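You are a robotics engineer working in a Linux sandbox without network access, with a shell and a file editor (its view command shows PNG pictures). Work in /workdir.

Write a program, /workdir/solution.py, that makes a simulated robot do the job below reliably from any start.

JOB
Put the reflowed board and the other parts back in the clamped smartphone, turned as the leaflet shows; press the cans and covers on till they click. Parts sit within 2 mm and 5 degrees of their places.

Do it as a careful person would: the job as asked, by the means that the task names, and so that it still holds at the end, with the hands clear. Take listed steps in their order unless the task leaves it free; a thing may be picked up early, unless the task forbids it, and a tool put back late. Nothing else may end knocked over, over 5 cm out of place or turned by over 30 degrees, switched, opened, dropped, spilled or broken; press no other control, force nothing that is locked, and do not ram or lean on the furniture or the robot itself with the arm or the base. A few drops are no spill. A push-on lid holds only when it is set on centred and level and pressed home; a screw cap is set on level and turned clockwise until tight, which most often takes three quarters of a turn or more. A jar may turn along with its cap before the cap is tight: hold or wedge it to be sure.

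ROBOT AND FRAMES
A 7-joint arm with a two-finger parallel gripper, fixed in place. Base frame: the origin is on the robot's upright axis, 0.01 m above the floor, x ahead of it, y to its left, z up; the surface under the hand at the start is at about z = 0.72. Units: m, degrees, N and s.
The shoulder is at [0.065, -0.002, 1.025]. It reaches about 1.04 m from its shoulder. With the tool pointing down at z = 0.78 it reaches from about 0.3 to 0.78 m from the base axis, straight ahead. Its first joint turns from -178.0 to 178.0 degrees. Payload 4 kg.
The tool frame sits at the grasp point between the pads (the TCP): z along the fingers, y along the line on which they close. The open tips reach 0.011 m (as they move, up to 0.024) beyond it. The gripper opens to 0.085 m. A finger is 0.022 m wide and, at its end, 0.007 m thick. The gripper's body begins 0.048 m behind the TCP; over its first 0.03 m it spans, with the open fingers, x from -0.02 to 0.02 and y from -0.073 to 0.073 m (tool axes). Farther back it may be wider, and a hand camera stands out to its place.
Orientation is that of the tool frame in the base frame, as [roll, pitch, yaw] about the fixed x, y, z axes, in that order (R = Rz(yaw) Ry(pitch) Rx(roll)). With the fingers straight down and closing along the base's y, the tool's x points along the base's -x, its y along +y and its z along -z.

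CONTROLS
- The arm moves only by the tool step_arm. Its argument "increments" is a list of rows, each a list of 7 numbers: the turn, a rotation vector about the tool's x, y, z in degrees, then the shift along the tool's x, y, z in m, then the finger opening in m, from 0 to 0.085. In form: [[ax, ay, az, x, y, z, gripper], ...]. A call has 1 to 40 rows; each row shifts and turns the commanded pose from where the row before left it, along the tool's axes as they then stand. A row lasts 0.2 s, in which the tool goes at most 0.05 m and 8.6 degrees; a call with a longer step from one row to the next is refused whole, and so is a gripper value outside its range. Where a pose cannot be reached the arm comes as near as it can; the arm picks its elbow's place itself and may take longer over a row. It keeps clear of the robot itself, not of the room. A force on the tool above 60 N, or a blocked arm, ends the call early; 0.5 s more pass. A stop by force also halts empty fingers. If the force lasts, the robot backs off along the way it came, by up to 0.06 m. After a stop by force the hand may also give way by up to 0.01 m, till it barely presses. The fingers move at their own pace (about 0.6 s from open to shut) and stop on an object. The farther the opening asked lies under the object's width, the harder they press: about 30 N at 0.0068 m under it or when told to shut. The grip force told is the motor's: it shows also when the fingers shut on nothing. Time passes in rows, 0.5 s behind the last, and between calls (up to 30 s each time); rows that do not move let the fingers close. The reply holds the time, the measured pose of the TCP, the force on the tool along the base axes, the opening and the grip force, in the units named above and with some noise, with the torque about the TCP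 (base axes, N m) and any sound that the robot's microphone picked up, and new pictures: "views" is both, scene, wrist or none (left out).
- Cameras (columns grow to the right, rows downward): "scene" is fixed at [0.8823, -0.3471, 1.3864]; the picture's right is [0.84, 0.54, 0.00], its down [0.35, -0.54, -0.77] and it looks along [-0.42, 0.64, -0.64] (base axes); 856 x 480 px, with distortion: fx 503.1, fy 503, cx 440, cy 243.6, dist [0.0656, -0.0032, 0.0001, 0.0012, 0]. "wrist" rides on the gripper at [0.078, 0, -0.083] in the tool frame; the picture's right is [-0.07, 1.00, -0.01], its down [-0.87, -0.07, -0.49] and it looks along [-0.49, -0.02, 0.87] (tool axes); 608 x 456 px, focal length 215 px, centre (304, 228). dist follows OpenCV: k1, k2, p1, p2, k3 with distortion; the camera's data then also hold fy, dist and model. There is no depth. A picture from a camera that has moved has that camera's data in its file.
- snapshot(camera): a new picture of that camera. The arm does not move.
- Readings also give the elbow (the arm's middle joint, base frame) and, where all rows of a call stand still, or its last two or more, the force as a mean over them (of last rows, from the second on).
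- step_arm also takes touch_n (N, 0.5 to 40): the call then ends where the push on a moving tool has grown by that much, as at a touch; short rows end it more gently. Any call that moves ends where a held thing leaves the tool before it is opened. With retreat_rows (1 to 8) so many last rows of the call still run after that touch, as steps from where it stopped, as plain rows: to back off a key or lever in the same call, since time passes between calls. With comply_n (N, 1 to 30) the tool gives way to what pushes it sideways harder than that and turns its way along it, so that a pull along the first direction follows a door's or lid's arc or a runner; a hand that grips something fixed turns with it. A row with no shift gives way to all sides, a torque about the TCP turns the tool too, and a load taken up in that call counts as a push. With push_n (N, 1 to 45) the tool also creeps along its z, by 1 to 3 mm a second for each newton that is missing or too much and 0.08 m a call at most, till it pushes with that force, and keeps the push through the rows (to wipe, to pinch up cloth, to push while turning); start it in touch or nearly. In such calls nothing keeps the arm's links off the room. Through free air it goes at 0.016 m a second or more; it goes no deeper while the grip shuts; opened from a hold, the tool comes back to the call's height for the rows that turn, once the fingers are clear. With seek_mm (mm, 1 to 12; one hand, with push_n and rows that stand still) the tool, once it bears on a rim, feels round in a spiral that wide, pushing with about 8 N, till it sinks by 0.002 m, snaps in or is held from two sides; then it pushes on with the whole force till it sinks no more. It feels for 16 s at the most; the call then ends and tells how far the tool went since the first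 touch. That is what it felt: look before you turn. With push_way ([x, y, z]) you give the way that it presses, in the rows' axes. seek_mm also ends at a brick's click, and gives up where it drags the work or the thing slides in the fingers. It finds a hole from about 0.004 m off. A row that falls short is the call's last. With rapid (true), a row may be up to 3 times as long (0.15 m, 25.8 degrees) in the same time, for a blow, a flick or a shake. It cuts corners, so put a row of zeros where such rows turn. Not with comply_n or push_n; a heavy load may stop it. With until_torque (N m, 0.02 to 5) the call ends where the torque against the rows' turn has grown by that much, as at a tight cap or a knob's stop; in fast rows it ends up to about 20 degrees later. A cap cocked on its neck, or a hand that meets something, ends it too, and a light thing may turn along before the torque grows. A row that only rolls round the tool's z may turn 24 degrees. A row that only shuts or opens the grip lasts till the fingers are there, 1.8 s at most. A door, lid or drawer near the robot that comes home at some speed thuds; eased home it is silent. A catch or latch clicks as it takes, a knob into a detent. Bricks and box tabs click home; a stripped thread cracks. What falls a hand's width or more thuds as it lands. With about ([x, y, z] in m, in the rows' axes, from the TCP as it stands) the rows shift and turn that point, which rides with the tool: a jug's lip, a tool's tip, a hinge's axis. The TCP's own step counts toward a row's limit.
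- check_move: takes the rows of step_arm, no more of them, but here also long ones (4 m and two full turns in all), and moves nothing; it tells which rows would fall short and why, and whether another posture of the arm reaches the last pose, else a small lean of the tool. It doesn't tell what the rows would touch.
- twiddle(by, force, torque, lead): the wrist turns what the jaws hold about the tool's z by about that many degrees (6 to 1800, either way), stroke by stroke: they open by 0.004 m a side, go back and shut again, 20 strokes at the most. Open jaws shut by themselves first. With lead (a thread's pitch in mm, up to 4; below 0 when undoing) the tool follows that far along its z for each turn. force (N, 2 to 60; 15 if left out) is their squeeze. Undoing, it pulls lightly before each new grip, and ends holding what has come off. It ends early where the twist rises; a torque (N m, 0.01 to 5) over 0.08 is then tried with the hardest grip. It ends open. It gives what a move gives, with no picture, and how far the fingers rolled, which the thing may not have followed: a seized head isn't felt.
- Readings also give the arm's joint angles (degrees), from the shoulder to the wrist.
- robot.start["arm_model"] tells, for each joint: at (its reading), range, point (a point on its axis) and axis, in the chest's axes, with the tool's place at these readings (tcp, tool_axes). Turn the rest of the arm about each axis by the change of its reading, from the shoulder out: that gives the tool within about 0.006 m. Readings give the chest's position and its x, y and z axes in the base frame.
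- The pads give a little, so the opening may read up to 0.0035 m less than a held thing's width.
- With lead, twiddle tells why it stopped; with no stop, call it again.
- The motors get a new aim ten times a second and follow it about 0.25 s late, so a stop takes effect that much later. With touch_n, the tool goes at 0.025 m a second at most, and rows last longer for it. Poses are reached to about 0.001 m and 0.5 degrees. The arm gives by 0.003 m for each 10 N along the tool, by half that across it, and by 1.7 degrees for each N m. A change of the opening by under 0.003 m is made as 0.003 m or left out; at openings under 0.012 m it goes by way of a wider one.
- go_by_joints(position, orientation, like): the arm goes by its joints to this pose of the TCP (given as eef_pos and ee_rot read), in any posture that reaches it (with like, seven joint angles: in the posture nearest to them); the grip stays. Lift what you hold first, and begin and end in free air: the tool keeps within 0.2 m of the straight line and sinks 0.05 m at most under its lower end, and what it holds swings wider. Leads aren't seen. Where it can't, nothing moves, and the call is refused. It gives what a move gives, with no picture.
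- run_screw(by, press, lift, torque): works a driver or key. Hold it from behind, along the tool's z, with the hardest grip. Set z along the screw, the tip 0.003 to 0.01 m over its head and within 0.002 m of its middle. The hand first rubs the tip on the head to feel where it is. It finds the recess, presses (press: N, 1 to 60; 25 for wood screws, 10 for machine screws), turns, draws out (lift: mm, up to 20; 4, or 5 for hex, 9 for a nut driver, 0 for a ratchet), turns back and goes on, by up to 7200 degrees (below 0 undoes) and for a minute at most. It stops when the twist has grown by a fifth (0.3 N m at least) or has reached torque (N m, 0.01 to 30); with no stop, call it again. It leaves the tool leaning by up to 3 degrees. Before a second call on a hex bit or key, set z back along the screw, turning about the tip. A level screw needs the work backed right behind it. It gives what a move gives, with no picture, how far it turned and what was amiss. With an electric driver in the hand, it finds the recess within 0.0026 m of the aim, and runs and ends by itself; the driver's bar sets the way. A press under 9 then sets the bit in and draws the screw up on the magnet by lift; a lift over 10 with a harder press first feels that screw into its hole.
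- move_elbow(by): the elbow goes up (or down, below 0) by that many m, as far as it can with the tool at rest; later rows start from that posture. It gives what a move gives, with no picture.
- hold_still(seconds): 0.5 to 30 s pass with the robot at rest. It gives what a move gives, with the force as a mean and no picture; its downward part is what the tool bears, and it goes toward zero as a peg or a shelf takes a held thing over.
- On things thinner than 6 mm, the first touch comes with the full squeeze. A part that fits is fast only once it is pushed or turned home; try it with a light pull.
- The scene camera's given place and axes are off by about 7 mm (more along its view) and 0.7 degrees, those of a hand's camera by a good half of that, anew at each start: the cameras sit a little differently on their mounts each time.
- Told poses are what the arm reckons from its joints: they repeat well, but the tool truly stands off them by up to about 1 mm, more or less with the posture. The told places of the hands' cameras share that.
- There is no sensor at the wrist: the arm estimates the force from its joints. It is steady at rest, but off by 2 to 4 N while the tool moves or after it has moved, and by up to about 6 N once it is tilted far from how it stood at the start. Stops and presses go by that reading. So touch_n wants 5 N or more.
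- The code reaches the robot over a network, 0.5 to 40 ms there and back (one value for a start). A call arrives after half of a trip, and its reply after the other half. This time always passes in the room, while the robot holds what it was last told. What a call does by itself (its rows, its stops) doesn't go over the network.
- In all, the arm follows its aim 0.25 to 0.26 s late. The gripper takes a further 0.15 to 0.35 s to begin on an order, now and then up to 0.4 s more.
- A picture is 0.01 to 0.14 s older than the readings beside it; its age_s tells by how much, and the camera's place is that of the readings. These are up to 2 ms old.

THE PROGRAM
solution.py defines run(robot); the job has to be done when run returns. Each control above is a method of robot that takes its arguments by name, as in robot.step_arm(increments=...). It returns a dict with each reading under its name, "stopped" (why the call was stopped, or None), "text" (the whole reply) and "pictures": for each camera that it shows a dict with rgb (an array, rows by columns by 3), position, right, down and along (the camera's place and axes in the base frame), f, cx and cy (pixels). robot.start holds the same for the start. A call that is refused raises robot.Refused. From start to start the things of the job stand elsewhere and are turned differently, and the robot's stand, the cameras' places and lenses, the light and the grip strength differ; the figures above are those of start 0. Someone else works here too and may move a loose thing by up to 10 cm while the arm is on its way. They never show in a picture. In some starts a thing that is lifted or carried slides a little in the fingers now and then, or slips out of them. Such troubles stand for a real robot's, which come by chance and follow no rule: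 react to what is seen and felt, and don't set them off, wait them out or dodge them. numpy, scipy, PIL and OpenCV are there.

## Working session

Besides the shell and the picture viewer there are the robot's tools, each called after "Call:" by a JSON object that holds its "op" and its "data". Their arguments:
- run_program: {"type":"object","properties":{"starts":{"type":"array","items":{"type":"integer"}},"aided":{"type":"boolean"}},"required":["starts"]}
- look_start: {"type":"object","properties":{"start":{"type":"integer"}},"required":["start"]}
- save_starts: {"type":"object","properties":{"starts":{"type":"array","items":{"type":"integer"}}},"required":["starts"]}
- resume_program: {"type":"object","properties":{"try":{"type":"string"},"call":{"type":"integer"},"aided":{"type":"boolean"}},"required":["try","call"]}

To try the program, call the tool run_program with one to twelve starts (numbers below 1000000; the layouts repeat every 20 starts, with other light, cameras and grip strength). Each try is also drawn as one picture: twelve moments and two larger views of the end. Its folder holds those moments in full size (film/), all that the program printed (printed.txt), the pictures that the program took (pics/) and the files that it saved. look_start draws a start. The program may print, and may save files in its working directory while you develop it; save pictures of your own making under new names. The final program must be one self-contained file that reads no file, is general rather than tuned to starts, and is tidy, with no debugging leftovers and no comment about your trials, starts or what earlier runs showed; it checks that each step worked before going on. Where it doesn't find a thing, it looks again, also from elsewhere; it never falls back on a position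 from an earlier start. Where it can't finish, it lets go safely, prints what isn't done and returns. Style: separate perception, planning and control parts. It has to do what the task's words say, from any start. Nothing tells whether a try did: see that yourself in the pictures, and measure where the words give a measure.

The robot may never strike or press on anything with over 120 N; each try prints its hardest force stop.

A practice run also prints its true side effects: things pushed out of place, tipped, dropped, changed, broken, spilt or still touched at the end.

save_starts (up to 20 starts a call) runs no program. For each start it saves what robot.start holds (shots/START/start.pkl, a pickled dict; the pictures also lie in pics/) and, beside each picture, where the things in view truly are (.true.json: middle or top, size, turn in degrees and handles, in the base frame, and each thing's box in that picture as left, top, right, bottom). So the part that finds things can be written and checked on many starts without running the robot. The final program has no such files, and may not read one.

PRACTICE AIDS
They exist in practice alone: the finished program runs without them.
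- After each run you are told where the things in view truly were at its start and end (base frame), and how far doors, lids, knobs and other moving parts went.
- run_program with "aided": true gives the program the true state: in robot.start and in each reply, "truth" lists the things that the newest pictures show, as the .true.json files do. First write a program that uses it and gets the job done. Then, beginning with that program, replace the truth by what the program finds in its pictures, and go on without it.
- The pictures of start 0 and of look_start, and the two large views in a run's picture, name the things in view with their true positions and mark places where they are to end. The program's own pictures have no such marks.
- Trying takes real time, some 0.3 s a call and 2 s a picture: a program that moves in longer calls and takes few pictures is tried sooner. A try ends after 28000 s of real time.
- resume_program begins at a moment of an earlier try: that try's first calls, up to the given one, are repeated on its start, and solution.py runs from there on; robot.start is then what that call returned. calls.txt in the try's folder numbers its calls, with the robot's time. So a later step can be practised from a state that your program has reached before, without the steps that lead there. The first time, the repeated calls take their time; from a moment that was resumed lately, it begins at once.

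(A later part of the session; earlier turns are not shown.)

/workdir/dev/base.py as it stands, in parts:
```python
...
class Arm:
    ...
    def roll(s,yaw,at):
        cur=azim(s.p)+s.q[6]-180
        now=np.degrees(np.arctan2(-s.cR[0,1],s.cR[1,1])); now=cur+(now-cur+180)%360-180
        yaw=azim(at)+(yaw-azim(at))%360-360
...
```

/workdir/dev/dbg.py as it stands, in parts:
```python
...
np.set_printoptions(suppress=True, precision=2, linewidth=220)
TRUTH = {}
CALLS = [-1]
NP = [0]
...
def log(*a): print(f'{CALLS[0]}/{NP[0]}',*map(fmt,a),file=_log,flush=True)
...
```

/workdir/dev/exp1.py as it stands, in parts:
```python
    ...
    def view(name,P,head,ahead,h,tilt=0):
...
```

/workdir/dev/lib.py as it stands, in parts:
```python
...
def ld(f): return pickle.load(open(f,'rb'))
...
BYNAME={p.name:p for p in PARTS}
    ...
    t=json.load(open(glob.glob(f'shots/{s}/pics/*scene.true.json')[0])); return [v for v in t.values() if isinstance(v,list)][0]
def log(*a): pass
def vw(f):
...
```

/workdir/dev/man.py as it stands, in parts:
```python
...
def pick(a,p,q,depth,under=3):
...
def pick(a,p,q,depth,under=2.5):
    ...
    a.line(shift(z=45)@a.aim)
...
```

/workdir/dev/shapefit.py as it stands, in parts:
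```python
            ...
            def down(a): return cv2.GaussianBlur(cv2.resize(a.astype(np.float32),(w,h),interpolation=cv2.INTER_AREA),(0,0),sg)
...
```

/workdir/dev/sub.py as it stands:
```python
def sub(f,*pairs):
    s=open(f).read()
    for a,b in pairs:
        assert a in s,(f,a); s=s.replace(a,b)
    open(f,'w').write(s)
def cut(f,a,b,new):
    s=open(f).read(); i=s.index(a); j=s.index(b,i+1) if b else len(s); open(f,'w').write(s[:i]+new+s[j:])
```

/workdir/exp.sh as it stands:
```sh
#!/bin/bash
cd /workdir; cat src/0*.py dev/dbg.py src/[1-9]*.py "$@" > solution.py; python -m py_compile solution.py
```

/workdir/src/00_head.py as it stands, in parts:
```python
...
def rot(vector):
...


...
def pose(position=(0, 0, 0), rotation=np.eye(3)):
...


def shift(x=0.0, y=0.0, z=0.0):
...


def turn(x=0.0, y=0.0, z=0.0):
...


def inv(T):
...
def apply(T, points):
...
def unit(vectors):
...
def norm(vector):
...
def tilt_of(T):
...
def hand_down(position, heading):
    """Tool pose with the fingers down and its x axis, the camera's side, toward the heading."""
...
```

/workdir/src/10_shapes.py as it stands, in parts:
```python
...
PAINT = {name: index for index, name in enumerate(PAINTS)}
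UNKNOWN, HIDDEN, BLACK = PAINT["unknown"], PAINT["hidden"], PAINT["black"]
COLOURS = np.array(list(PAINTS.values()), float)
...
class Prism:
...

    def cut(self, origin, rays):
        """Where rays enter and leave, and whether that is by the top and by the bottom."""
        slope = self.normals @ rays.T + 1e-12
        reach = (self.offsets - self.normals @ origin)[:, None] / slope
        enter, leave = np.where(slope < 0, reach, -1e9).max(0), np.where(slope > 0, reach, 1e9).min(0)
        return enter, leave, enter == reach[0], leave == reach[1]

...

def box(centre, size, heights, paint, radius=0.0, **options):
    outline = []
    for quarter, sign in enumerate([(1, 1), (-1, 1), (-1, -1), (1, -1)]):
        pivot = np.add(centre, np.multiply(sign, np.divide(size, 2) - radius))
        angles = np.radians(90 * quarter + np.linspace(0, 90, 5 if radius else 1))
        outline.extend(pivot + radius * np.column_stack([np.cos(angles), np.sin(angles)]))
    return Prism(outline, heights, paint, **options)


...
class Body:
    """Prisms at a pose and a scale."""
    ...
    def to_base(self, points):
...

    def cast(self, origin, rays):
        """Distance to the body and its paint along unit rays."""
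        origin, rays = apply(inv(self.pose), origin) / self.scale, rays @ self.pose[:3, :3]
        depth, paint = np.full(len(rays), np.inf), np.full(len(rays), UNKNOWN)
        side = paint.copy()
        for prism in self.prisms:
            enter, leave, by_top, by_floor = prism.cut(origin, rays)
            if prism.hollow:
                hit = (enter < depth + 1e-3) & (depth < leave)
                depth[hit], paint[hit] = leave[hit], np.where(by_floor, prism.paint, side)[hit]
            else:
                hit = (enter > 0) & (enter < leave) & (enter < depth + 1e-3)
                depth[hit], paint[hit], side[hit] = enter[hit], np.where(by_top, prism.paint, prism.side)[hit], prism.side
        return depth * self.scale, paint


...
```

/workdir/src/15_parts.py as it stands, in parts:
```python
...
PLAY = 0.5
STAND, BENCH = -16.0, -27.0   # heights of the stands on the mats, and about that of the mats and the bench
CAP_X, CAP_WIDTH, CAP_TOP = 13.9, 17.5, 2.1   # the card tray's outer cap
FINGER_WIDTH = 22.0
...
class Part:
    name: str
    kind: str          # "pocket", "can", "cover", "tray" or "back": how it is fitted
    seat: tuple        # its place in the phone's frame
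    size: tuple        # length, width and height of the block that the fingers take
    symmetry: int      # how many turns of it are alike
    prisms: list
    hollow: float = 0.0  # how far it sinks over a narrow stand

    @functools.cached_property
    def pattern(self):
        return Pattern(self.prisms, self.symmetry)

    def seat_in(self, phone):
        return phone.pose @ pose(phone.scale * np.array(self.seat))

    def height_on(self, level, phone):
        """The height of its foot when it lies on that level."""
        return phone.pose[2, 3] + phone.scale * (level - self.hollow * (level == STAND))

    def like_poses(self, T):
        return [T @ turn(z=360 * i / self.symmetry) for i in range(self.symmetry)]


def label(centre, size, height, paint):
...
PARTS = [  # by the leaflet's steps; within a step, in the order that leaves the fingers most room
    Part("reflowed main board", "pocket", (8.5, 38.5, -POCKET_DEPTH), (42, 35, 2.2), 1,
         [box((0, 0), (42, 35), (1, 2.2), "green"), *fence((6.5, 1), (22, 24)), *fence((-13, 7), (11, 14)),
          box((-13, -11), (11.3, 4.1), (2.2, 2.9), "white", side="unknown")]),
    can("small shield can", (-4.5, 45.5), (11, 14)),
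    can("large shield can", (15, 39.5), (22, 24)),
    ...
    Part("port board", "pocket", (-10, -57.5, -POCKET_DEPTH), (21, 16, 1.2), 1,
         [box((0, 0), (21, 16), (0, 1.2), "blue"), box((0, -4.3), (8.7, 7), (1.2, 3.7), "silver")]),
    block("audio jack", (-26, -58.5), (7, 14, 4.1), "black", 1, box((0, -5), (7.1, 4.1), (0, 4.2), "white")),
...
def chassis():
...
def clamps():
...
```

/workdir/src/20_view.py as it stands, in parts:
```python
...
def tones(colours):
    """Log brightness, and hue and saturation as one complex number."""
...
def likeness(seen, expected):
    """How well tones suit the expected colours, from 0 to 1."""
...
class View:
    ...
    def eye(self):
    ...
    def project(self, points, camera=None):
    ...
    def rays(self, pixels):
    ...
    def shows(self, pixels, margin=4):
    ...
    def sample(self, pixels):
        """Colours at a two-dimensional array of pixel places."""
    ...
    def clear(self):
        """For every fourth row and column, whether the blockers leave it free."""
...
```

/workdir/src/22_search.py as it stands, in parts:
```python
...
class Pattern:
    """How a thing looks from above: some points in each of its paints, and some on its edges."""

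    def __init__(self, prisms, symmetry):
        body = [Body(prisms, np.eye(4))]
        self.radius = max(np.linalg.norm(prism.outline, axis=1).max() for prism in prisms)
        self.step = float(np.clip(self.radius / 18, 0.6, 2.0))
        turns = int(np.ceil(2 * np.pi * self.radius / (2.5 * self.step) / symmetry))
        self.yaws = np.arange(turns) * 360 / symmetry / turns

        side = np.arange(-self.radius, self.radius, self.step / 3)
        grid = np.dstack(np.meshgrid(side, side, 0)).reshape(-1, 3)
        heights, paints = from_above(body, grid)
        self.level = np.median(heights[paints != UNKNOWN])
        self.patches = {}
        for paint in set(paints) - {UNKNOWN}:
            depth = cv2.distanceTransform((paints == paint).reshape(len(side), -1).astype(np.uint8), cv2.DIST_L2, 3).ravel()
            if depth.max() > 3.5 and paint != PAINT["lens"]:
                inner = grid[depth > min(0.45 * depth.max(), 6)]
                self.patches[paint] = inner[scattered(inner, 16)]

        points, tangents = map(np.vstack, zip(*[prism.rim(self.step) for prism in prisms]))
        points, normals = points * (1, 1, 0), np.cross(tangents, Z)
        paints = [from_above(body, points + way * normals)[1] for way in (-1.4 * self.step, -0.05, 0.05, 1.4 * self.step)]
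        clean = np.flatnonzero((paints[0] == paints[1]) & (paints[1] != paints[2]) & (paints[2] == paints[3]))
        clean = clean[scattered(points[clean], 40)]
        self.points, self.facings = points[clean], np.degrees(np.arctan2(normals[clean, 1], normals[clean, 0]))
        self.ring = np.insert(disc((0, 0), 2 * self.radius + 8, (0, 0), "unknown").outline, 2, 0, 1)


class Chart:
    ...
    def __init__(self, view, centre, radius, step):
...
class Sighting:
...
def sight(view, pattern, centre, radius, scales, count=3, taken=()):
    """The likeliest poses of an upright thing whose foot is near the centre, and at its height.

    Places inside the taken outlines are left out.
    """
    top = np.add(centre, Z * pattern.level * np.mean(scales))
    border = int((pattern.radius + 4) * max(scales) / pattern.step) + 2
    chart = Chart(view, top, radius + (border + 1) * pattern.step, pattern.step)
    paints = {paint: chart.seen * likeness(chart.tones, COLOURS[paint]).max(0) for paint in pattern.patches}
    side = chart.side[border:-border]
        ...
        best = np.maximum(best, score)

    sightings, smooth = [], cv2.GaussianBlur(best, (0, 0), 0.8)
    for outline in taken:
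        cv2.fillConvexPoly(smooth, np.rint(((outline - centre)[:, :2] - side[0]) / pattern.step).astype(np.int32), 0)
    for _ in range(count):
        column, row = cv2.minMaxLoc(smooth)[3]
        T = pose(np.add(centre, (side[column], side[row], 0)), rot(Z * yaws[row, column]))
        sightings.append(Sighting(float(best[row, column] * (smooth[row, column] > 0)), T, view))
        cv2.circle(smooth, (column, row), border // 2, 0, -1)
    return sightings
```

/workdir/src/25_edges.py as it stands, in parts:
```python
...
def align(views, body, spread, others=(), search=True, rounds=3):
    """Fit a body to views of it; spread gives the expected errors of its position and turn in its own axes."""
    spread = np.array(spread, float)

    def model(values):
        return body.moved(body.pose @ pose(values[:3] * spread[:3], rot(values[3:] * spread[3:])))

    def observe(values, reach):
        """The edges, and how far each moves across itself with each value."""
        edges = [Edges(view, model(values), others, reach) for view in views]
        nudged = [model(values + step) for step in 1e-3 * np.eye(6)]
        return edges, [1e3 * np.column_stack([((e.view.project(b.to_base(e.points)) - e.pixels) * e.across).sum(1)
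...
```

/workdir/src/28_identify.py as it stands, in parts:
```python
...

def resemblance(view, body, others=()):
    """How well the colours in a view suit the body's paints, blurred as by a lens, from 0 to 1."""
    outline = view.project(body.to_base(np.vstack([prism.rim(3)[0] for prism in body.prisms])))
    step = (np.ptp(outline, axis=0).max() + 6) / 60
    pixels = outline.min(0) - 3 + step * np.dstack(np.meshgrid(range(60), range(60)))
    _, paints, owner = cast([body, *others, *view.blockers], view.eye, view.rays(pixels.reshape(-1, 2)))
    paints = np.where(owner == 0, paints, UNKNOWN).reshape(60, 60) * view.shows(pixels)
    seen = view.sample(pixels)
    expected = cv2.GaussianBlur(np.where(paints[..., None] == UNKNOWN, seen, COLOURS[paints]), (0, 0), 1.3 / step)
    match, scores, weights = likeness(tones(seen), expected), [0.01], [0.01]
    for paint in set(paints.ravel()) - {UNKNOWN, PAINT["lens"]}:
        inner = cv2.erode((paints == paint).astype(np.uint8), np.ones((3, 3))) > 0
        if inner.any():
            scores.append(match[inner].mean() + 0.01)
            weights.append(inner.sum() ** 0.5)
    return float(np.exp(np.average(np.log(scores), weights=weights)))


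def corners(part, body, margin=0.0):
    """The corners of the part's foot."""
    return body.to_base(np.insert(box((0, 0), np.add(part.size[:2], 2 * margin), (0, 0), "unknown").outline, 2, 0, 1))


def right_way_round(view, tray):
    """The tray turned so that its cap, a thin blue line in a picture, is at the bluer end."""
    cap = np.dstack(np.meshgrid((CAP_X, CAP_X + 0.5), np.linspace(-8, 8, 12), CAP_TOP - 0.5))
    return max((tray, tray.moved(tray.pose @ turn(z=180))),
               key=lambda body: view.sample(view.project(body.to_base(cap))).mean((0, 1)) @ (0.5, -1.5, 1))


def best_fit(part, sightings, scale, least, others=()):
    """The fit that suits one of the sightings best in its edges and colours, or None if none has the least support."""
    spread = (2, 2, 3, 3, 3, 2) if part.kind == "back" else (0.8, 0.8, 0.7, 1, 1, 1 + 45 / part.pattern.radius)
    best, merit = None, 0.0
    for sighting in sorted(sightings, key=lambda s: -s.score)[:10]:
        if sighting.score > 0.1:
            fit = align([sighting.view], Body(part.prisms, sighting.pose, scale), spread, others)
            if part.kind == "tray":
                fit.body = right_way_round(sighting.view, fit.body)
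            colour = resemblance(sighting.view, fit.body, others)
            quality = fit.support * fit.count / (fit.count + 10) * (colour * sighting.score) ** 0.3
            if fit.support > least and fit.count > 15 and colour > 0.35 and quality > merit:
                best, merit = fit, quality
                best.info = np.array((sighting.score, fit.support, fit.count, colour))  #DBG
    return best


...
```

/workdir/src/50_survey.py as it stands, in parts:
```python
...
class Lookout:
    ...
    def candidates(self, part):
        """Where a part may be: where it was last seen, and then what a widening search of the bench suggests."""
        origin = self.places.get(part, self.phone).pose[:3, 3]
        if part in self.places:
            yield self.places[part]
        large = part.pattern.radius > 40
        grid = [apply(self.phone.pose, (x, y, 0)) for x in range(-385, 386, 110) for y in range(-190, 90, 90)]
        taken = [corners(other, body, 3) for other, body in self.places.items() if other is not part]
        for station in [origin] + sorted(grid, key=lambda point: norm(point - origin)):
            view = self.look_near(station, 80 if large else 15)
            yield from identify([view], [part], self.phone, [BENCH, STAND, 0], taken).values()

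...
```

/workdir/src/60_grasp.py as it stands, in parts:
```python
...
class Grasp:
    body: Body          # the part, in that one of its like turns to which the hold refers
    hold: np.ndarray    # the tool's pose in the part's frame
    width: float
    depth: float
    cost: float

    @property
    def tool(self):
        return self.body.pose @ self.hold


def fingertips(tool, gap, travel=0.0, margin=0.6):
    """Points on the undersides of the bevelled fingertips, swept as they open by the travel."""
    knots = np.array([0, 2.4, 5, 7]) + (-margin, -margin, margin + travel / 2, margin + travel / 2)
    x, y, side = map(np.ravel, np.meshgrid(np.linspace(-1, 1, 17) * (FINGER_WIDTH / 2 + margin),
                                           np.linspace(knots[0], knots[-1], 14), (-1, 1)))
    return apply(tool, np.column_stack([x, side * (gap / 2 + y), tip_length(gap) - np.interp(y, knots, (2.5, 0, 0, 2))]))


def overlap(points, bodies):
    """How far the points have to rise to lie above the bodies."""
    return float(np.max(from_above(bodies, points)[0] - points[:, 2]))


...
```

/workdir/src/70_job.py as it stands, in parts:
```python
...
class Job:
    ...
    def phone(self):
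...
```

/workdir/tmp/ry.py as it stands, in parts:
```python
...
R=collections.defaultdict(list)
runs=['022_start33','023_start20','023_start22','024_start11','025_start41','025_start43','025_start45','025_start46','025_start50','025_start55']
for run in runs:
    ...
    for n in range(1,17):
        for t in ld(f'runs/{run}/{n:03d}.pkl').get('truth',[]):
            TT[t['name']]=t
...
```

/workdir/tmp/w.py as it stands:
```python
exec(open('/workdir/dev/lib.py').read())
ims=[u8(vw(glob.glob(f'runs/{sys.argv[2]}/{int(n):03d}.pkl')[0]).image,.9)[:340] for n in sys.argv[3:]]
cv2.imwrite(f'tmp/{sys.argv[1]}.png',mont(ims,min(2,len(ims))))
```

Call:
{"op": "run_program", "data": {"starts": [43,45], "aided": true}}

```text
start 43: the program ran to its end; ended at 998 s after 661 calls; force stops 0; side effects: ph board on the floor; ph can large on the floor; picture: runs/026_start43/film.png
truly, at the start (base frame, m): reflowed main board middle [0.436, 0.51, 0.745], turned 101.0 degrees; main camera middle [0.407, 0.452, 0.746], turned 118.0 degrees; wide camera middle [0.294, 0.484, 0.746], turned 166.0 degrees; macro camera middle [0.33, 0.526, 0.746], turned -51.0 degrees; selfie camera middle [0.292, 0.563, 0.745], turned 137.0 degrees; earpiece middle [0.251, 0.519, 0.745], turned -46.0 degrees; coin motor middle [0.368, 0.49, 0.745], turned 136.0 degrees; audio jack middle [0.33, 0.447, 0.745], turned -139.0 degrees; loudspeaker middle [0.37, 0.413, 0.745], turned 154.0 degrees; port board middle [0.311, 0.367, 0.745], turned 149.0 degrees; phone battery middle [0.665, 0.319, 0.745], turned -12.0 degrees; card tray middle [0.567, 0.156, 0.744], turned 158.0 degrees; large shield can middle [0.393, 0.554, 0.743], turned 141.0 degrees; small shield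 can middle [0.346, 0.599, 0.743], turned 36.0 degrees; board cover middle [0.614, 0.226, 0.742], turned 172.0 degrees; lower cover middle [0.246, 0.432, 0.742], turned -44.0 degrees
truly, at the end (base frame, m): main camera middle [0.407, 0.451, 0.746], turned 118.0 degrees; wide camera middle [0.293, 0.483, 0.746], turned 166.0 degrees; macro camera middle [0.389, 0.212, 0.732], turned -53.0 degrees; selfie camera middle [0.481, 0.282, 0.741], turned -140.0 degrees; earpiece middle [0.401, 0.227, 0.731], turned 59.0 degrees; coin motor middle [0.42, 0.217, 0.731], turned 137.0 degrees; audio jack middle [0.445, 0.284, 0.733], turned -126.0 degrees; loudspeaker middle [0.37, 0.413, 0.745], turned 154.0 degrees; port board middle [0.349, 0.23, 0.731], turned 111.0 degrees; phone battery middle [0.665, 0.319, 0.745], turned -12.0 degrees; card tray middle [0.411, 0.168, 0.73], turned 159.0 degrees; small shield can middle [0.394, 0.157, 0.73], turned -114.0 degrees; board cover middle [0.614, 0.226, 0.742], turned 172.0 degrees; lower cover middle [0.378, 0.199, 0.731], turned -58.0 degrees; back cover middle [0.609, 0.052, 0.736], turned 52.0 degrees; blue parts board middle [0.323, 0.481, 0.736], turned -44.0 degrees

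start 45: the program ran to its end; ended at 863 s after 546 calls; force stops 0; side effects: ph can large on the floor; picture: runs/026_start45/film.png
truly, at the start (base frame, m): reflowed main board middle [0.544, 0.504, 0.751], turned 170.0 degrees; main camera middle [0.516, 0.455, 0.753], turned -59.0 degrees; wide camera middle [0.478, 0.487, 0.752], turned -34.0 degrees; loudspeaker middle [0.484, 0.417, 0.752], turned 147.0 degrees; port board middle [0.432, 0.374, 0.751], turned -179.0 degrees; phone battery middle [0.788, 0.184, 0.752], turned 104.0 degrees; card tray middle [0.616, 0.159, 0.75], turned -72.0 degrees; large shield can middle [0.498, 0.547, 0.749], turned -39.0 degrees; board cover middle [0.697, 0.166, 0.749], turned 101.0 degrees; lower cover middle [0.368, 0.428, 0.749], turned 143.0 degrees; back cover middle [0.796, 0.013, 0.744], turned 89.0 degrees; blue parts board middle [0.724, 0.12, 0.743], turned -77.0 degrees
truly, at the end (base frame, m): reflowed main board middle [0.418, 0.199, 0.739], turned 179.0 degrees; main camera middle [0.516, 0.455, 0.753], turned -59.0 degrees; wide camera middle [0.478, 0.487, 0.752], turned -34.0 degrees; macro camera middle [0.471, 0.193, 0.74], turned 117.0 degrees; selfie camera middle [0.534, 0.255, 0.739], turned 157.0 degrees; earpiece middle [0.484, 0.204, 0.739], turned -158.0 degrees; coin motor middle [0.455, 0.245, 0.739], turned -23.0 degrees; audio jack middle [0.452, 0.235, 0.739], turned -74.0 degrees; loudspeaker middle [0.484, 0.417, 0.752], turned 147.0 degrees; port board middle [0.466, 0.157, 0.739], turned 172.0 degrees; phone battery middle [0.788, 0.184, 0.752], turned 104.0 degrees; card tray middle [0.491, 0.159, 0.738], turned -67.0 degrees; small shield can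 middle [0.469, 0.137, 0.738], turned -145.0 degrees; board cover middle [0.697, 0.166, 0.749], turned 101.0 degrees; lower cover middle [0.461, 0.181, 0.738], turned 149.0 degrees; back cover middle [0.796, 0.013, 0.744], turned 89.0 degrees
```

```bash
cd /workdir; cat > tmp/b.py <<'E'
import sys,re,glob
keys=sys.argv[2].split(',')
for run in sorted(glob.glob(f'runs/{sys.argv[1]}*')):
    print('##',run)
    for b in re.split(r'(?m)^(?=\S+ =====)',open(run+'/log.txt').read())[1:]:
        L=b.strip().split('\n'); t='; '.join(l.split(' ',1)[1].strip()[:90] for l in L[1:] if l.split()[1] in keys)
        print(L[0].split()[0],L[0].split()[2][:6]+':',re.sub(r'(\.\d)\d+',r'\1',t))
E
python tmp/b.py 026 gripped,touched,dropped,pinch,lifted,truth,dragged,TROUBLE,no | cut -c1-520
```

```text
## runs/026_start43
50/16 reflow: gripped [-0.0 -0.1 -0.2 0 0.2 -0.0] -0.1 17.4; dropped [-0.1 3.3 -30.6] 0; pinch 50 -0.1 17.7 [0.6 0.3 0.3]; lifted -0.1 17.1; truth [0.2 0.6 44.8] 0; dragged [-98.2 -51.8 0] [-96 -51 0] 1. 0
110/25 small: gripped [0.0 -0.3 -0.0 -0 0.1 0.2] -0.1 17.4; dropped [-0.1 0.3 24.3] 1; pinch 50 -3.0 0 [0.0 0.1 -4.5]; lifted -3.0 0; truth [0 0 0] 1; pinch 62 -2.5 0 [0.1 -0.1 -4.8]; lifted -2.5 0; truth [0 0 0] 1; pinch 70 -2.1 0.2 [0.3 -0.2 -5.0]; lifted -2.1 0.1; truth [0 0 0] 1; dragged [-63.5 -77.4 0] [0 0 0] 0 1
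230/40 large: gripped [-0.2 0.1 -0.2 0.2 0 0.1] -0.0 17.4; dropped [-0.1 0.3 -30.6] 4; pinch 50 -0.2 17.7 [0.4 0.1 0.6]; lifted -0.2 17.2; truth [-0.1 1.2 45.1] 4; dragged [-28.8 -107.1 0] [-29 -108 0] 1. 5
291/49 port: gripped [-0 -0.0 -0.1 -0.3 -0.1 -0.1] -0.0 17.1; dropped [1.8 6.3 -30.6] 0; no pose 50; no pose 62; no pose 70; dragged [-87.8 -38.6 0] [-79.2 -33.2 0.2] 0.6 0
325/55 lower: gripped [-0.0 -0.1 0.1 -0.1 -0.1 -0.1] -0.0 16.8; dropped [-1.1 0.3 -30.6] 0; pinch 50 -0.0 18.2 [0.4 -0.1 0.7]; lifted -0.0 17.7; truth [-0.5 1.2 44.1] 0; dragged [-48.8 -62.0 0] [-43 -57 0] -1. 0
388/64 card: gripped [0.1 0.2 0.1 0.1 -0.1 -0.1] 0.2 17.5; dropped [-7.1 3.3 -30.6] 1; pinch 50 0.2 17.5 [0.2 0.2 -0.6]; lifted 0.2 17.6; truth [-1.0 0.1 44.9] 1; dragged [-9.1 -93.6 0] [-8 -93 0] 0 1
448/73 selfie: gripped [0.0 0.0 0.0 0.1 0.1 0.0] 0.3 24.7; dropped [54.8 24.3 -21.6] 90
467/77 macro: gripped [-0.1 0.0 0.3 0.1 0.1 0.1] -0.1 20.6; dropped [-0.1 0.3 -30.6] 0; pinch 50 -0.1 20.7 [0 -0.1 -0.7]; lifted -0.1 20.5; truth [-0.5 1.6 44.7] 1; dragged [-38.0 -47.6 0] [-37 -47 0] 1. 0
528/86 coin: gripped [0.0 0.0 -0.1 -0 0 -0.0] -0.2 19.5; dropped [-11.1 5.3 -30.6] 0; pinch 50 -0.2 19.9 [-0.1 -0.0 1.0]; lifted -0.2 20.; truth [-0.2 1.1 44.4] 0; dragged [8.6 -80.2 0] [6 -46 0] 1. 0
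587/95 audio: gripped [0.0 0.3 0.3 -0.1 0.1 0] -0.0 26.4; dropped [18.8 26.3 -30.6] 90
607/99 earpie: gripped [0.0 -0.5 -0.6 -0.2 -0.2 -0.1] -0.0 26.7; dropped [21.8 0.3 -30.6] 0; pinch 50 -0.0 27.3 [-0.2 -0.1 1.7]; lifted -0.0 27.3; truth [-0.5 1.6 45.0] 0; dragged [-46.3 -32.1 0] [-46 -32 0] 0 0
## runs/026_start45
49/16 reflow: gripped [-0.0 0.2 -0.1 0 -0.2 0.1] -0.4 18.; dropped [-2.0 -2.9 -28.4] 0; pinch 50 0.1 19. [0.5 0.4 0.0]; lifted 0.1 18.5; truth [-0.8 -0.2 44.5] 0; dragged [-102.6 -32.7 0] [-94 -29 0] 0 0
107/25 small: gripped [-0.2 -0.1 -0.4 -0 -0.1 -0.0] -0.2 17.1; dropped [-3.0 3.0 -28.4] 180
128/29 large: gripped [0.2 -0.0 0.0 0 -0.1 0.1] -0.1 18.9; dropped [1.9 -1.9 -28.4] 4; pinch 50 -0.1 19.6 [-0.5 -0.4 0.4]; lifted -0.1 19.1; truth [-0.0 0.4 45.2] 4; dragged [-44.0 -99.3 0] [-36 -88 0] -17. 4
188/38 port: gripped [-0.2 -0.0 -0.4 -0.3 -0 0.0] 0.1 17.3; dropped [-8.0 -27.9 -28.4] 180
207/42 lower: gripped [0.0 0.0 0.1 0.1 0 0.2] -0.0 18.8; dropped [-0.0 -1.9 -28.4] 0; pinch 50 -0.1 17.5 [-0.2 -0.4 0.2]; lifted -0.1 18.1; truth [-0.7 0.2 44.9] 0; dragged [-58.3 -51.8 0] [-46 -40 0] 13. 0
268/51 card: gripped [-0.0 0.1 0.0 0 -0.1 0.1] 0.0 18.7; dropped [0.9 -4.9 -29.4] 1; pinch 50 0.7 18.4 [0.3 0.1 -0.4]; lifted 0.7 18.8; truth [-0.4 -0.2 44.3] 1; dragged [-28.5 -82.6 0] [-23 -67 0] 1. 1
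329/60 selfie: gripped [-0.0 -0.0 0.2 -0 -0.2 -0.1] 0.0 36.3; dropped [13.9 13.0 -28.4] 180
348/64 macro: gripped [-0.3 -0.3 -0.1 -0.2 0 -0.1] 0.1 29.9; dropped [-26.0 -3.9 -28.4] 0; pinch 50 0.1 30.5 [-0.0 0.1 -0.5]; lifted 0.1 30.3; truth [0.1 -0.3 44.5] 0; dragged [-18.7 -37.1 0] [-14 -31 0] 0 0
408/73 coin: gripped [0.1 -0.0 0.2 0.1 -0.1 0.0] -0.3 28.8; dropped [13.9 14.0 -28.4] 180
427/77 audio: gripped [-0 0.0 -0.0 -0 -0.1 -0.2] 0.0 36.9; dropped [5.9 0.0 -28.4] 0; pinch 50 0.0 37.5 [-0.1 -0.3 0.7]; lifted 0.0 37.6; truth [-0.9 -0.4 44.2] 0; dragged [-64.9 4.3 0] [-66 3 0] 0 0
486/86 earpie: gripped [-0.2 0.4 -0.0 -0.1 -0.1 -0.0] 0.0 15.6; dropped [-31.0 -5.9 -28.4] 0; pinch 50 -0.2 16. [-0.0 -0.2 1.0]; lifted -0.2 19.6; truth [-0.1 -0.3 44.7] 0; dragged [1.8 -21.4 0] [2 -21 0] 0 0
```

```bash
cd /workdir && export OMP_NUM_THREADS=1
python tmp/c.py c26a 16 026_start45:29:small 026_start45:42:port 026_start45:64:selfie 026_start45:77:coin 026_start45:33:large 026_start43:77:selfie 026_start43:99:audio 026_start43:53:port 026_start43:90:coin 026_start43:103:earp
```

```text
(no output)
```

View /workdir/tmp/c26a.png

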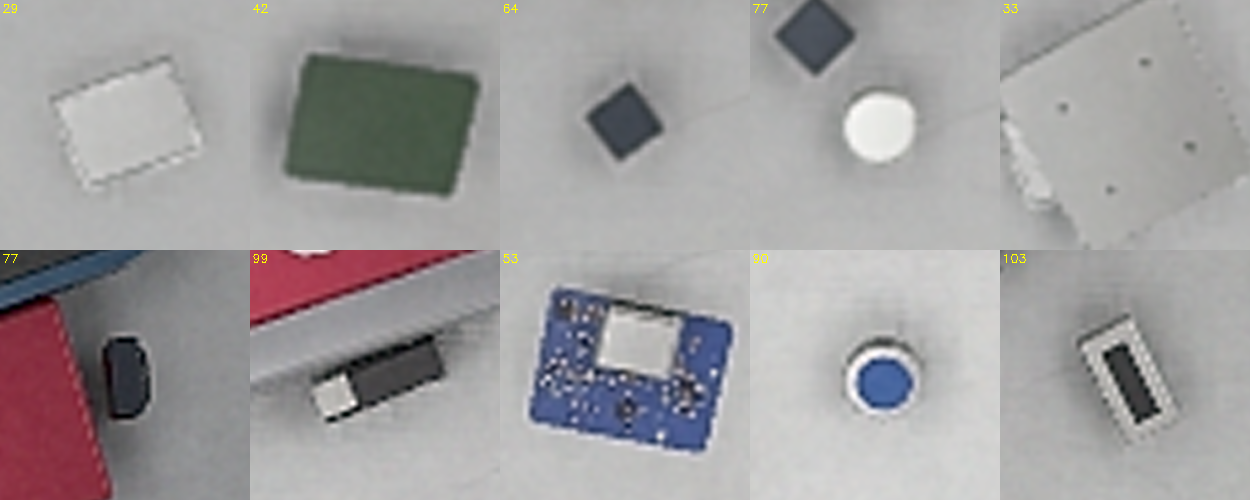

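```bash
cd /workdir && export OMP_NUM_THREADS=1 && python tmp/b.py 026 recognise | sed 's/recognise [a-z ]*//g; s/\] \[[^]]*\]/]/g' | tr '\n' ' ' | cut -c1-1800; echo; cat > tmp/ds.py <<'E'
exec(open('/workdir/dev/lib.py').read())
for run in ['022_start33','023_start22','024_start11','025_start45','025_start50','025_start55']:
    TT={}
    for n in range(1,17):
        o=ld(f'runs/{run}/{n:03d}.pkl')
        for t in o.get('truth',[]):
            if t['name'] not in BYNAME: TT[t['name'],tuple(t['centre'])]=t
    PT,S=o['phone']
    print(run[9:],*[f"{t['name'][:6]}{apply(inv(PT),1000*np.array(t['centre']))[:2].round()}{(1000*np.array(t['size'])).round()}z{(1000*np.array(t['foot_top_z'])-PT[2,3]).round()}".replace('.','') for t in TT.values() if t['name']!='leaflet'],round(S,2))
E
python tmp/ds.py | tr -s ' '; python tmp/w.py w26a 026_start43 77 53
```

```text
## runs/026_start43 50/16 reflow: [0.6 0.9 470 0.7]; [0.6 0.9 470 0.7] 110/25 small: [0.8 1 112 0.9]; None None 230/40 large: [0.8 1 128 0.9]; [0.5 0.8 128 0.9] 291/49 port: [0.6 0.8 121 0.7]; [0.7 0.9 121 0.7] 325/55 lower: [0.7 0.9 134 0.9]; [0.8 1 108 0.9] 388/64 card: [0.6 0.9 148 0.8]; [0.5 0.8 145 0.8] 448/73 selfie: [0.3 1 42 0.6] 467/77 macro: [0.5 0.8 85 0.7]; [0.5 0.8 91 0.7] 528/86 coin: [0.7 1 68 0.7]; [0.6 0.7 68 0.7] 587/95 audio: [0.8 1 50 0.9] 607/99 earpie: [0.8 1 89 0.7]; [0.7 0.9 89 0.8] ## runs/026_start45 49/16 reflow: [0.6 0.9 439 0.7]; [0.6 0.9 439 0.7] 107/25 small: [0.6 1 113 0.8] 128/29 large: [0.8 1 128 0.9]; [0.4 0.7 96 1] 188/38 port: [0.6 0.6 109 0.8] 207/42 lower: [0.7 1 108 0.9]; [0.8 1 108 0.9] 268/51 card: [0.7 0.9 129 0.9]; [0.7 0.9 129 0.9] 329/60 selfie: [0.3 0.9 42 0.5] 348/64 macro: [0.4 0.8 87 0.7]; [0.4 0.7 90 0.8] 408/73 coin: [0.7 1 68 0.6] 427/77 audio: [0.7 1 50 0.9];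 [0.7 0.9 72 0.9] 486/86 earpie: [0.7 1 88 0.7]; [0.7 0.7 89 0.8] 
Traceback (most recent call last):
  File "/workdir/tmp/ds.py", line 9, in <module>
    print(run[9:],*[f"{t['name'][:6]}{apply(inv(PT),1000*np.array(t['centre']))[:2].round()}{(1000*np.array(t['size'])).round()}z{(1000*np.array(t['foot_top_z'])-PT[2,3]).round()}".replace('.','') for t in TT.values() if t['name']!='leaflet'],round(S,2))
                                                                                                            ~^^^^^^^^
KeyError: 'size'
```

View /workdir/tmp/w26a.png

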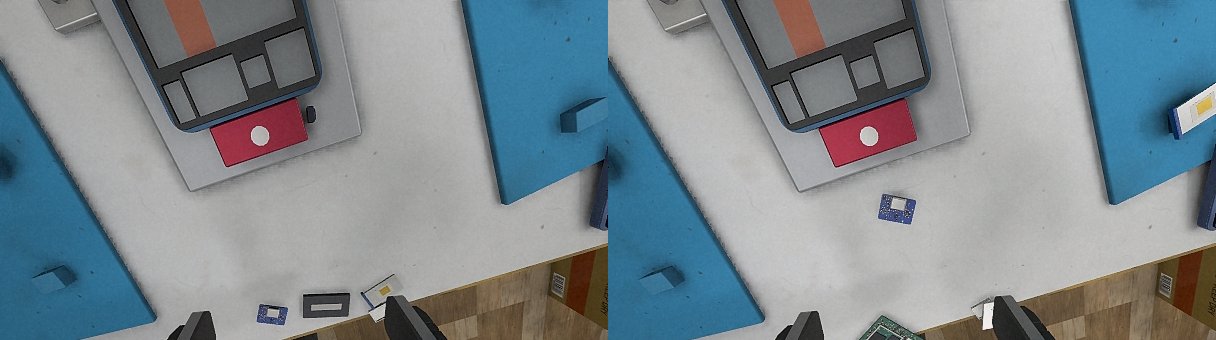

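```bash
cd /workdir && export OMP_NUM_THREADS=1 && sed -i "s/if t\['name'\]!='leaflet'\]/if t['name']!='leaflet' and 'size' in t]/" tmp/ds.py && python tmp/ds.py | tr -s ' '; python - <<'E'
exec(open('/workdir/dev/lib.py').read())
for n in range(9,17):
    o=ld(f'runs/022_start33/{n:03d}.pkl')
    for t in o['truth']:
        if 'size' not in t and t['name']!='leaflet': print(t,apply(inv(o['phone'][0]),1000*np.array(t.get('centre') or t.get('top'))))
P=ld('tmp/phones.pkl'); print(type(P), P[0] if isinstance(P,(list,dict)) else '')
E
```

```text
33 blue p[210 -39][213 274 13]z[-30 -17] blue p[-231 -42][213 274 13]z[-30 -17] displa[640 37][182 89 42]z[-88 -47] 1.02
22 blue p[235 -17][216 278 13]z[-30 -17] blue p[-240 -70][216 278 13]z[-30 -17] displa[640 38][179 91 37]z[-93 -56] 1.03
11 blue p[241 -6][222 286 14]z[-30 -17] blue p[-255 -34][222 286 14]z[-30 -17] displa[640 40][174 94 38]z[-92 -55] displa[640 40][174 94 38]z[-130 -92] 1.06
45 blue p[225 -57][203 262 13]z[-29 -16] blue p[-231 -22][203 262 13]z[-29 -16] 0.97
50 blue p[236 9][221 285 14]z[-31 -17] blue p[-228 -17][221 285 14]z[-31 -17] 1.05
55 blue p[222 15][216 277 13]z[-30 -16] blue p[-233 -63][216 277 13]z[-30 -16] 1.03
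{'name': 'screen cloth', 'centre': [0.662, -0.873, 0.945], 'corners': [[0.561, -0.965, 0.945], [0.758, -0.973, 0.945], [0.766, -0.775, 0.945], [0.569, -0.767, 0.945]], 'top_z': 0.945, 'own_corners': [[0.766, -0.775, 0.945], [0.569, -0.767, 0.945], [0.561, -0.965, 0.945], [0.758, -0.973, 0.945]], 'lies_open': 1.0} [647.76  75.74 178.67]
{'name': 'screen cloth', 'centre': [0.662, -0.873, 0.945], 'corners': [[0.561, -0.965, 0.945], [0.758, -0.973, 0.945], [0.766, -0.775, 0.945], [0.569, -0.767, 0.945]], 'top_z': 0.945, 'own_corners': [[0.766, -0.775, 0.945], [0.569, -0.767, 0.945], [0.561, -0.965, 0.945], [0.758, -0.973, 0.945]], 'lies_open': 1.0} [647.76  75.74 178.67]
<class 'dict'> [[  0.79   0.62   0.   552.  ]
 [ -0.62   0.79   0.   358.  ]
 [  0.     0.     1.   760.  ]
 [  0.     0.     0.     1.  ]]
```

```bash
cd /workdir && export OMP_NUM_THREADS=1 && cp -r src tmp/src_026
cat > tmp/e.py <<'E'
exec(open('dev/sub.py').read())
cut('src/10_shapes.py','    def cut(self','def box(','''    def cut(self, origin, rays, up):
        """Where rays enter and leave, and whether that is by a face that looks up and by one that looks down."""
        slope, facing = self.normals @ rays.T + 1e-12, self.normals @ up
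        reach = (self.offsets - self.normals @ origin)[:, None] / slope
        enter, leave = np.where(slope < 0, reach, -1e9).max(0), np.where(slope > 0, reach, 1e9).min(0)
        return enter, leave, (enter == reach[facing > 0.7]).any(0), (leave == reach[facing < -0.7]).any(0)

    def rim(self, spacing):
        """Points along the upper and the lower outline and up the corners of a tall box, and their tangents."""
        sides = np.roll(self.outline, -1, 0) - self.outline
        ends = np.cumsum(np.linalg.norm(sides, axis=1))
        count = max(8, int(ends[-1] / spacing))
        way = (np.arange(count) + 0.5) * ends[-1] / count
        which = np.searchsorted(ends, way)
        along = unit(sides)[which]
        flat = self.outline[which] + sides[which] - (ends[which] - way)[:, None] * along
        lines = [(np.insert(flat, 2, height, 1), np.insert(along, 2, 0, 1))
                 for height in (self.high, self.low)[:1 + (self.high - self.low >= 0.25)]]
        if len(self.outline) == 4 and self.high - self.low > 3:
            lines += [(np.insert(self.outline, 2, height, 1), np.tile(Z, (4, 1)))
                      for height in np.linspace(self.low + 0.8, self.high - 0.8, 4)]
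        return tuple(map(np.vstack, zip(*lines)))


''')
sub('src/10_shapes.py',('prism.cut(origin, rays)','prism.cut(origin, rays, self.pose[2, :3])'),
('''    def cast(self, origin, rays):''','''    @property
    def points(self):
        """The corners of all its prisms."""
        return self.to_base(np.vstack([np.insert(prism.outline, 2, height, 1)
                                       for prism in self.prisms for height in (prism.low, prism.high)]))

    @property
    def foot(self):
        """The place under its middle on which it rests."""
        low, high = self.points.min(0), self.points.max(0)
        return self.pose[:3, 3] if self.upright else np.append((low + high)[:2] / 2, low[2])

    @property
    def upright(self):
        return tilt_of(self.pose) < 45

    def cast(self, origin, rays):'''))
sub('src/15_parts.py',
('STAND, BENCH = -16.0, -27.0   # heights of the stands on the mats, and about that of the mats and the bench','STAND, MAT, BENCH = -16.0, -23.5, -29.0       # heights of the stands on the mats, the mats and the bench'),
('''    @functools.cached_property
    def pattern(self):
        return Pattern(self.prisms, self.symmetry)
''','''    @functools.cached_property
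    def pattern(self):
        return Pattern(self.prisms, self.symmetry)

    @functools.cached_property
    def patterns(self):
        """How it looks on each face on which it may land after a fall."""
        length, width, height = self.size
        rolls = [(180, self.symmetry)] * (max(length, width) < 40) + [(90, 1)] * (height > 0.35 * min(length, width))
        lying = [(Body(self.prisms, turn(*angle * (X if length >= width else Y))), alike) for angle, alike in rolls]
        return [self.pattern] + [Pattern(self.prisms, alike, pose(-body.foot) @ body.pose) for body, alike in lying]
'''),
('[box((0, 0), (21, 16), (0, 1.2), "blue"), box((0, -4.3)','[box((0, 0), (21, 16), (0, 1.2), "green", side="blue"), label((0, 0), (21, 16), 1.2, "blue"),\n          box((0, -4.3)'))
sub('src/22_search.py',
('''    def __init__(self, prisms, symmetry):
        body = [Body(prisms, np.eye(4))]
        self.radius = max(np.linalg.norm(prism.outline, axis=1).max() for prism in prisms)
''','''    def __init__(self, prisms, symmetry, lie=np.eye(4)):
        self.lie, body = lie, [Body(prisms, lie)]
        self.radius = np.linalg.norm(body[0].points[:, :2], axis=1).max()
'''),
('''        points, normals = points * (1, 1, 0), np.cross(tangents, Z)
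''','''        points, normals = apply(lie, points) * (1, 1, 0), np.cross(tangents @ lie[:3, :3].T, Z)
'''),
('of an upright thing whose','of a thing whose'),
('''        sightings.append(Sighting(float(best[row, column] * (smooth[row, column] > 0)), T, view))''','''        sightings.append(Sighting(float(best[row, column] * (smooth[row, column] > 0)), T @ pattern.lie, view))'''))
sub('src/25_edges.py',
('''    """Fit a body to views of it; spread gives the expected errors of its position and turn in its own axes."""
    spread = np.array(spread, float)
''','''    """Fit a body to views of it.

    The spread gives the expected errors of its position and of its turn in its own axes, the upright one last.
    """
    order = np.argsort(np.argsort(abs(body.pose[2, :3]).round(), kind="stable"))
    spread = np.reshape(spread, (2, 3))[:, order].ravel()
'''))
cut('src/28_identify.py','def resemblance','def corners','''def resemblance(view, body, others=()):
    """How well the colours in a view suit the body's paints, from 0 to 1, and how much better than without it."""
    outline = view.project(body.points)
    step = (np.ptp(outline, axis=0).max() + 6) / 60
    pixels = outline.min(0) - 3 + step * np.dstack(np.meshgrid(range(60), range(60)))
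    seen = view.sample(pixels)

    def compare(bodies):
        _, paints, owner = (a.reshape(60, 60) for a in cast(bodies, view.eye, view.rays(pixels.reshape(-1, 2))))
        expected = np.where(paints[..., None] <= HIDDEN, seen, COLOURS[paints])
        return paints * view.shows(pixels), owner, likeness(tones(seen), cv2.GaussianBlur(expected, (0, 0), 1.3 / step))

    paints, owner, match = compare([body, *others, *view.blockers])
    behind, _, match_behind = compare([*others, *view.blockers])
    rows = [(0.01, 0.0, 0.0)]
    for paint in set(paints[owner == 0]) - {UNKNOWN, PAINT["lens"]}:
        inner = cv2.erode(((paints == paint) & (owner == 0)).astype(np.uint8), np.ones((3, 3))) > 0
        if inner.any():
            rows.append((inner.sum() ** 0.5, match[inner].mean(), (match_behind * (behind > HIDDEN))[inner].mean()))
    weights, scores, scores_behind = np.array(rows).T
    return np.exp(np.average(np.log(scores + 0.01), weights=weights)), np.average(scores - scores_behind, weights=weights)


def mark_contrast(view, body):
    """How clearly a view shows the body's last detail, such as a lens or a vent hole, against what lies round it."""
    mark = body.prisms[-1]
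    middle = np.append(mark.outline.mean(0), mark.high)
    spokes = np.insert(mark.outline, 2, mark.high, 1) - middle
    inside, outside = view.sample(view.project(body.to_base([middle + 0.3 * spokes, middle + spokes + unit(spokes)]))).mean(1)
    return float((inside - outside) @ unit(COLOURS[mark.paint] - COLOURS[body.prisms[0].paint]))


''')
cut('src/28_identify.py','def best_fit',None,'''def best_fit(part, sightings, scale, least, more_views=(), others=()):
    """The fit that suits one of the sightings best in its edges and colours, or None if none has the least support."""
    spread = np.array((0.8, 0.8, 0.7, 1, 1, 1 + 45 / part.pattern.radius)) * ((1, 1, 2, 4, 4, 1) if more_views else 1)
    best, merit = None, 0.0
    for sighting in sorted((s for s in sightings if s.score > 0.1), key=lambda s: -s.score)[:10 + 14 * len(more_views)]:
        views = [sighting.view, *more_views]
        fit = align(views, Body(part.prisms, sighting.pose, scale), (2, 2, 3, 3, 3, 2) if part.kind == "back" else spread, others)
        if part.kind == "tray" and fit.body.upright:
            fit.body = right_way_round(sighting.view, fit.body)
        colour, novelty = resemblance(sighting.view, fit.body, others)
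        quality = fit.support * fit.count / (fit.count + 10) * (colour * sighting.score) ** 0.3
        fit.info = np.array((sighting.score, fit.support, fit.count, colour, novelty, mark_contrast(sighting.view, fit.body)))  #DBG
        TRIED.append((quality, fit))  #DBG
        if fit.support > least and fit.count > 15 and colour > 0.4 and novelty > 0.15 and quality > merit:
            best, merit = fit, quality
    return best


def scan(view, part, patterns, phone, levels, taken, radius=None):
    """Sightings of a part under the camera, on any of the levels and outside the taken outlines."""
    sightings = []
    for pattern, level in itertools.product(patterns, levels):
        centre = np.append(apply(view.pose, 70 * Z)[:2], part.height_on(level, phone))
        hidden = [corners(PARTS[-1], phone, 3)] if level < 0 else []
        sightings += sight(view, pattern, centre, 0.7 * (view.eye[2] - centre[2]), [phone.scale], 3, [*taken, *hidden])
    places = [apply(inv(phone.pose), sighting.pose[:3, 3])[:2] for sighting in sightings]
    return [sighting for sighting, place in zip(sightings, places) if np.all(place == np.clip(place, *BENCH_TOP))]


def identify(views, phone):
    """The bodies of the parts that the views show on their stands.

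    Larger parts come first, so that their details are not taken for smaller ones.
    """
    found, taken = {}, []
    for part in sorted(PARTS, key=lambda part: -part.size[0] * part.size[1]):
        level = (MAT + BENCH) / 2 if part.kind == "back" else STAND
        fit = best_fit(part, [s for view in views for s in scan(view, part, [part.pattern], phone, [level], taken)], phone.scale, 0.55)
        if fit:
            found[part] = fit.body
            fit.body.info = fit.info  #DBG
            taken.append(corners(part, fit.body, 3))
    return found


''')
sub('src/28_identify.py',(', taken, radius=None)',', taken)'))
sub('src/15_parts.py',('CAP_X, CAP_WIDTH','BENCH_TOP = (-480, -250), (480, 160)           # where loose things may lie\nCAP_X, CAP_WIDTH'))
sub('dev/dbg.py',('TRUTH = {}','TRUTH = {}\nTRIED = collections.deque(maxlen=50)'))
sub('dev/lib.py',('def log(*a): pass','TRIED=[]\ndef log(*a): pass'))
E
python tmp/e.py; grep -n "CAP_X, CAP_WIDTH\|BENCH_TOP" src/15_parts.py | head; cat > tmp/st1.py <<'E'
exec(open('/workdir/dev/lib.py').read())
for a in '45:29:small 45:42:port 45:64:selfie 45:77:coin 45:33:large 43:77:selfie 43:99:audio 43:53:port 43:90:coin 43:103:earp 43:74:selfie 45:61:selfie 45:26:small 43:29:small 45:55:card 45:68:macro'.split():
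    s,n,name=a.split(':'); v=vw(f'runs/026_start{s}/{int(n):03d}.pkl'); part=[p for p in PARTS if name in p.name][0]
    ph=Body(chassis(),*v.o['phone']); bg=[ph,Body(clamps(),ph.pose,ph.scale)]
    t=[t for t in v.o['truth'] if name in t['name']]; c=1000*np.array(t[0]['centre']) if t else np.zeros(3)
    taken=[corners(BYNAME[q['name']],Body([],pose(1000*np.array(q['centre']),rot(Z*q['yaw'])),ph.scale),3) for q in v.o['truth'] if q['name'] in BYNAME and name not in q['name']]
    TRIED.clear(); t0=time.time()
    f=best_fit(part,scan(v,part,part.patterns,ph,[BENCH,MAT,STAND,1],taken),ph.scale,.6,[v],bg)
    print(a,'tilt',t and t[0].get('tilt'),f'{time.time()-t0:.0f}s'); seen=set()
    for q,g in sorted(TRIED,key=lambda x:-x[0]):
        key=(round(tilt_of(g.body.pose)/90),norm((g.body.foot-c)[:2])<8)
        if key not in seen and (key[1] or not any(not k[1] for k in seen)): seen.add(key); print('  ','*' if g is f else ' ',key[0]*90,f'{norm((g.body.foot-c)[:2]):.0f} q{q:.2f}',*[f'{x:.2g}' for x in g.info[[0,1,3,4,5]]],end='|')
    print()
E
python tmp/st1.py
```

```text
11:BENCH_TOP = (-480, -250), (480, 160)           # where loose things may lie
12:CAP_X, CAP_WIDTH, CAP_TOP = 13.9, 17.5, 2.1   # the card tray's outer capTraceback (most recent call last):
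  File "/workdir/tmp/st1.py", line 8, in <module>
    f=best_fit(part,scan(v,part,part.patterns,ph,[BENCH,MAT,STAND,1],taken),ph.scale,.6,[v],bg)
                                ^^^^^^^^^^^^^
    val = self.func(instance)
  File "/workdir/src/15_parts.py", line 34, in patterns
    rolls = [(180, self.symmetry)] * (max(length, width) < 40) + [(90, 1)] * (height > 0.35 * min(length, width))
            ~~~~~~~~~~~~~~~~~~~~~~~^~~~~~~~~~~~~~~~~~~~~~~~~~~
TypeError: can't multiply sequence by non-int of type 'numpy.bool'
```

```bash
cd /workdir && export OMP_NUM_THREADS=1 && sed -i 's/length, width, height = self.size$/length, width, height = map(float, self.size)/' src/15_parts.py && python tmp/st1.py
```

```text
45:29:small tilt 180 2s
   * 180 2 q0.66 0.56 0.84 1 0.99 3|     0 2 q0.65 0.56 0.82 1 0.99 0.08|     180 143 q0.65 0.55 0.88 0.82 0.81 1.4|
45:42:port tilt 180 2s
   * 180 1 q0.71 0.62 1 0.74 0.73 2.9|     180 61 q0.57 0.56 0.85 0.69 0.68 3.2|
45:64:selfie tilt 180 1s
   * 180 0 q0.63 0.45 1 0.77 0.76 2.2|     90 94 q0.54 0.39 0.95 0.76 -0.036 -1.1|     0 0 q0.50 0.37 0.79 0.81 0.8 1.5|     90 1 q0.49 0.32 0.8 0.79 0.78 2|
45:77:coin tilt 180 1s
   * 90 28 q0.77 0.82 1 0.96 0.95 3.4|     180 0 q0.75 0.69 1 0.83 0.83 -80|
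45:33:large tilt 4 1s
   * 180 69 q0.66 0.65 0.81 0.91 0.9 1.5|
43:77:selfie tilt 90 1s
   * 180 2 q0.34 0.19 0.78 0.66 0.65 -11|     90 5 q0.33 0.24 0.63 0.67 0.66 -26|     180 124 q0.30 0.2 0.74 0.39 0.38 -5.3|     0 2 q0.23 0.17 0.5 0.68 0.67 -3.8|
43:99:audio tilt 90 2s
   * 90 1 q0.68 0.84 0.79 0.86 0.86 -45|     180 1 q0.54 0.63 0.74 0.72 0.71 35|     0 1 q0.54 0.58 0.78 0.72 0.71 -68|     180 94 q0.47 0.5 0.67 0.72 0.73 -33|
43:53:port tilt 0 2s
   * 0 1 q0.81 0.75 0.98 0.79 0.79 1.6e+02|     180 75 q0.57 0.53 0.88 0.62 0.61 -31|
43:90:coin tilt 0 1s
   * 90 44 q0.78 0.84 1 0.98 0.97 1.1|     0 1 q0.68 0.75 0.9 0.68 0.67 1.7e+02|
43:103:earp tilt 0 2s
   * 90 61 q0.79 0.77 0.96 0.96 0.95 -7.5|     0 1 q0.71 0.73 0.89 0.79 0.8 1.9e+02|
43:74:selfie tilt 0 1s
   * 0 2 q0.61 0.41 1 0.69 0.68 22|     180 1 q0.58 0.46 1 0.58 0.57 21|     180 92 q0.48 0.42 0.85 0.48 0.47 13|     90 3 q0.46 0.32 0.83 0.59 0.58 -5.8|
45:61:selfie tilt 0 2s
   * 180 1 q0.62 0.45 1 0.63 0.62 19|     0 1 q0.61 0.38 0.98 0.71 0.7 20|     180 94 q0.57 0.72 0.75 0.8 0.79 4.5|     90 0 q0.43 0.33 0.77 0.6 0.59 0.67|
45:26:small tilt 0 2s
   * 0 0 q0.80 0.67 1 0.81 0.8 1.2e+02|     180 0 q0.77 0.66 1 0.79 0.78 1e+02|     180 73 q0.36 0.34 0.53 0.98 0.97 -0.25|
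43:29:small tilt [] 2s
   * 180 500 q0.71 0.69 0.84 1 0.99 2.2|
45:55:card tilt 1 1s
   * 0 0 q0.81 0.63 1 0.88 0.89 1.3e+02|     180 2 q0.74 0.54 0.99 0.79 0.79 1.3e+02|     180 82 q0.51 0.7 0.64 0.74 -0.076 -5.9|
45:68:macro tilt 0 2s
   * 180 5 q0.60 0.49 0.94 0.63 0.63 -8.9|     180 9 q0.58 0.49 0.9 0.65 0.64 -48|     0 4 q0.57 0.37 0.91 0.69 0.69 48|     90 6 q0.29 0.52 0.42 0.68 0.68 5.4|
```

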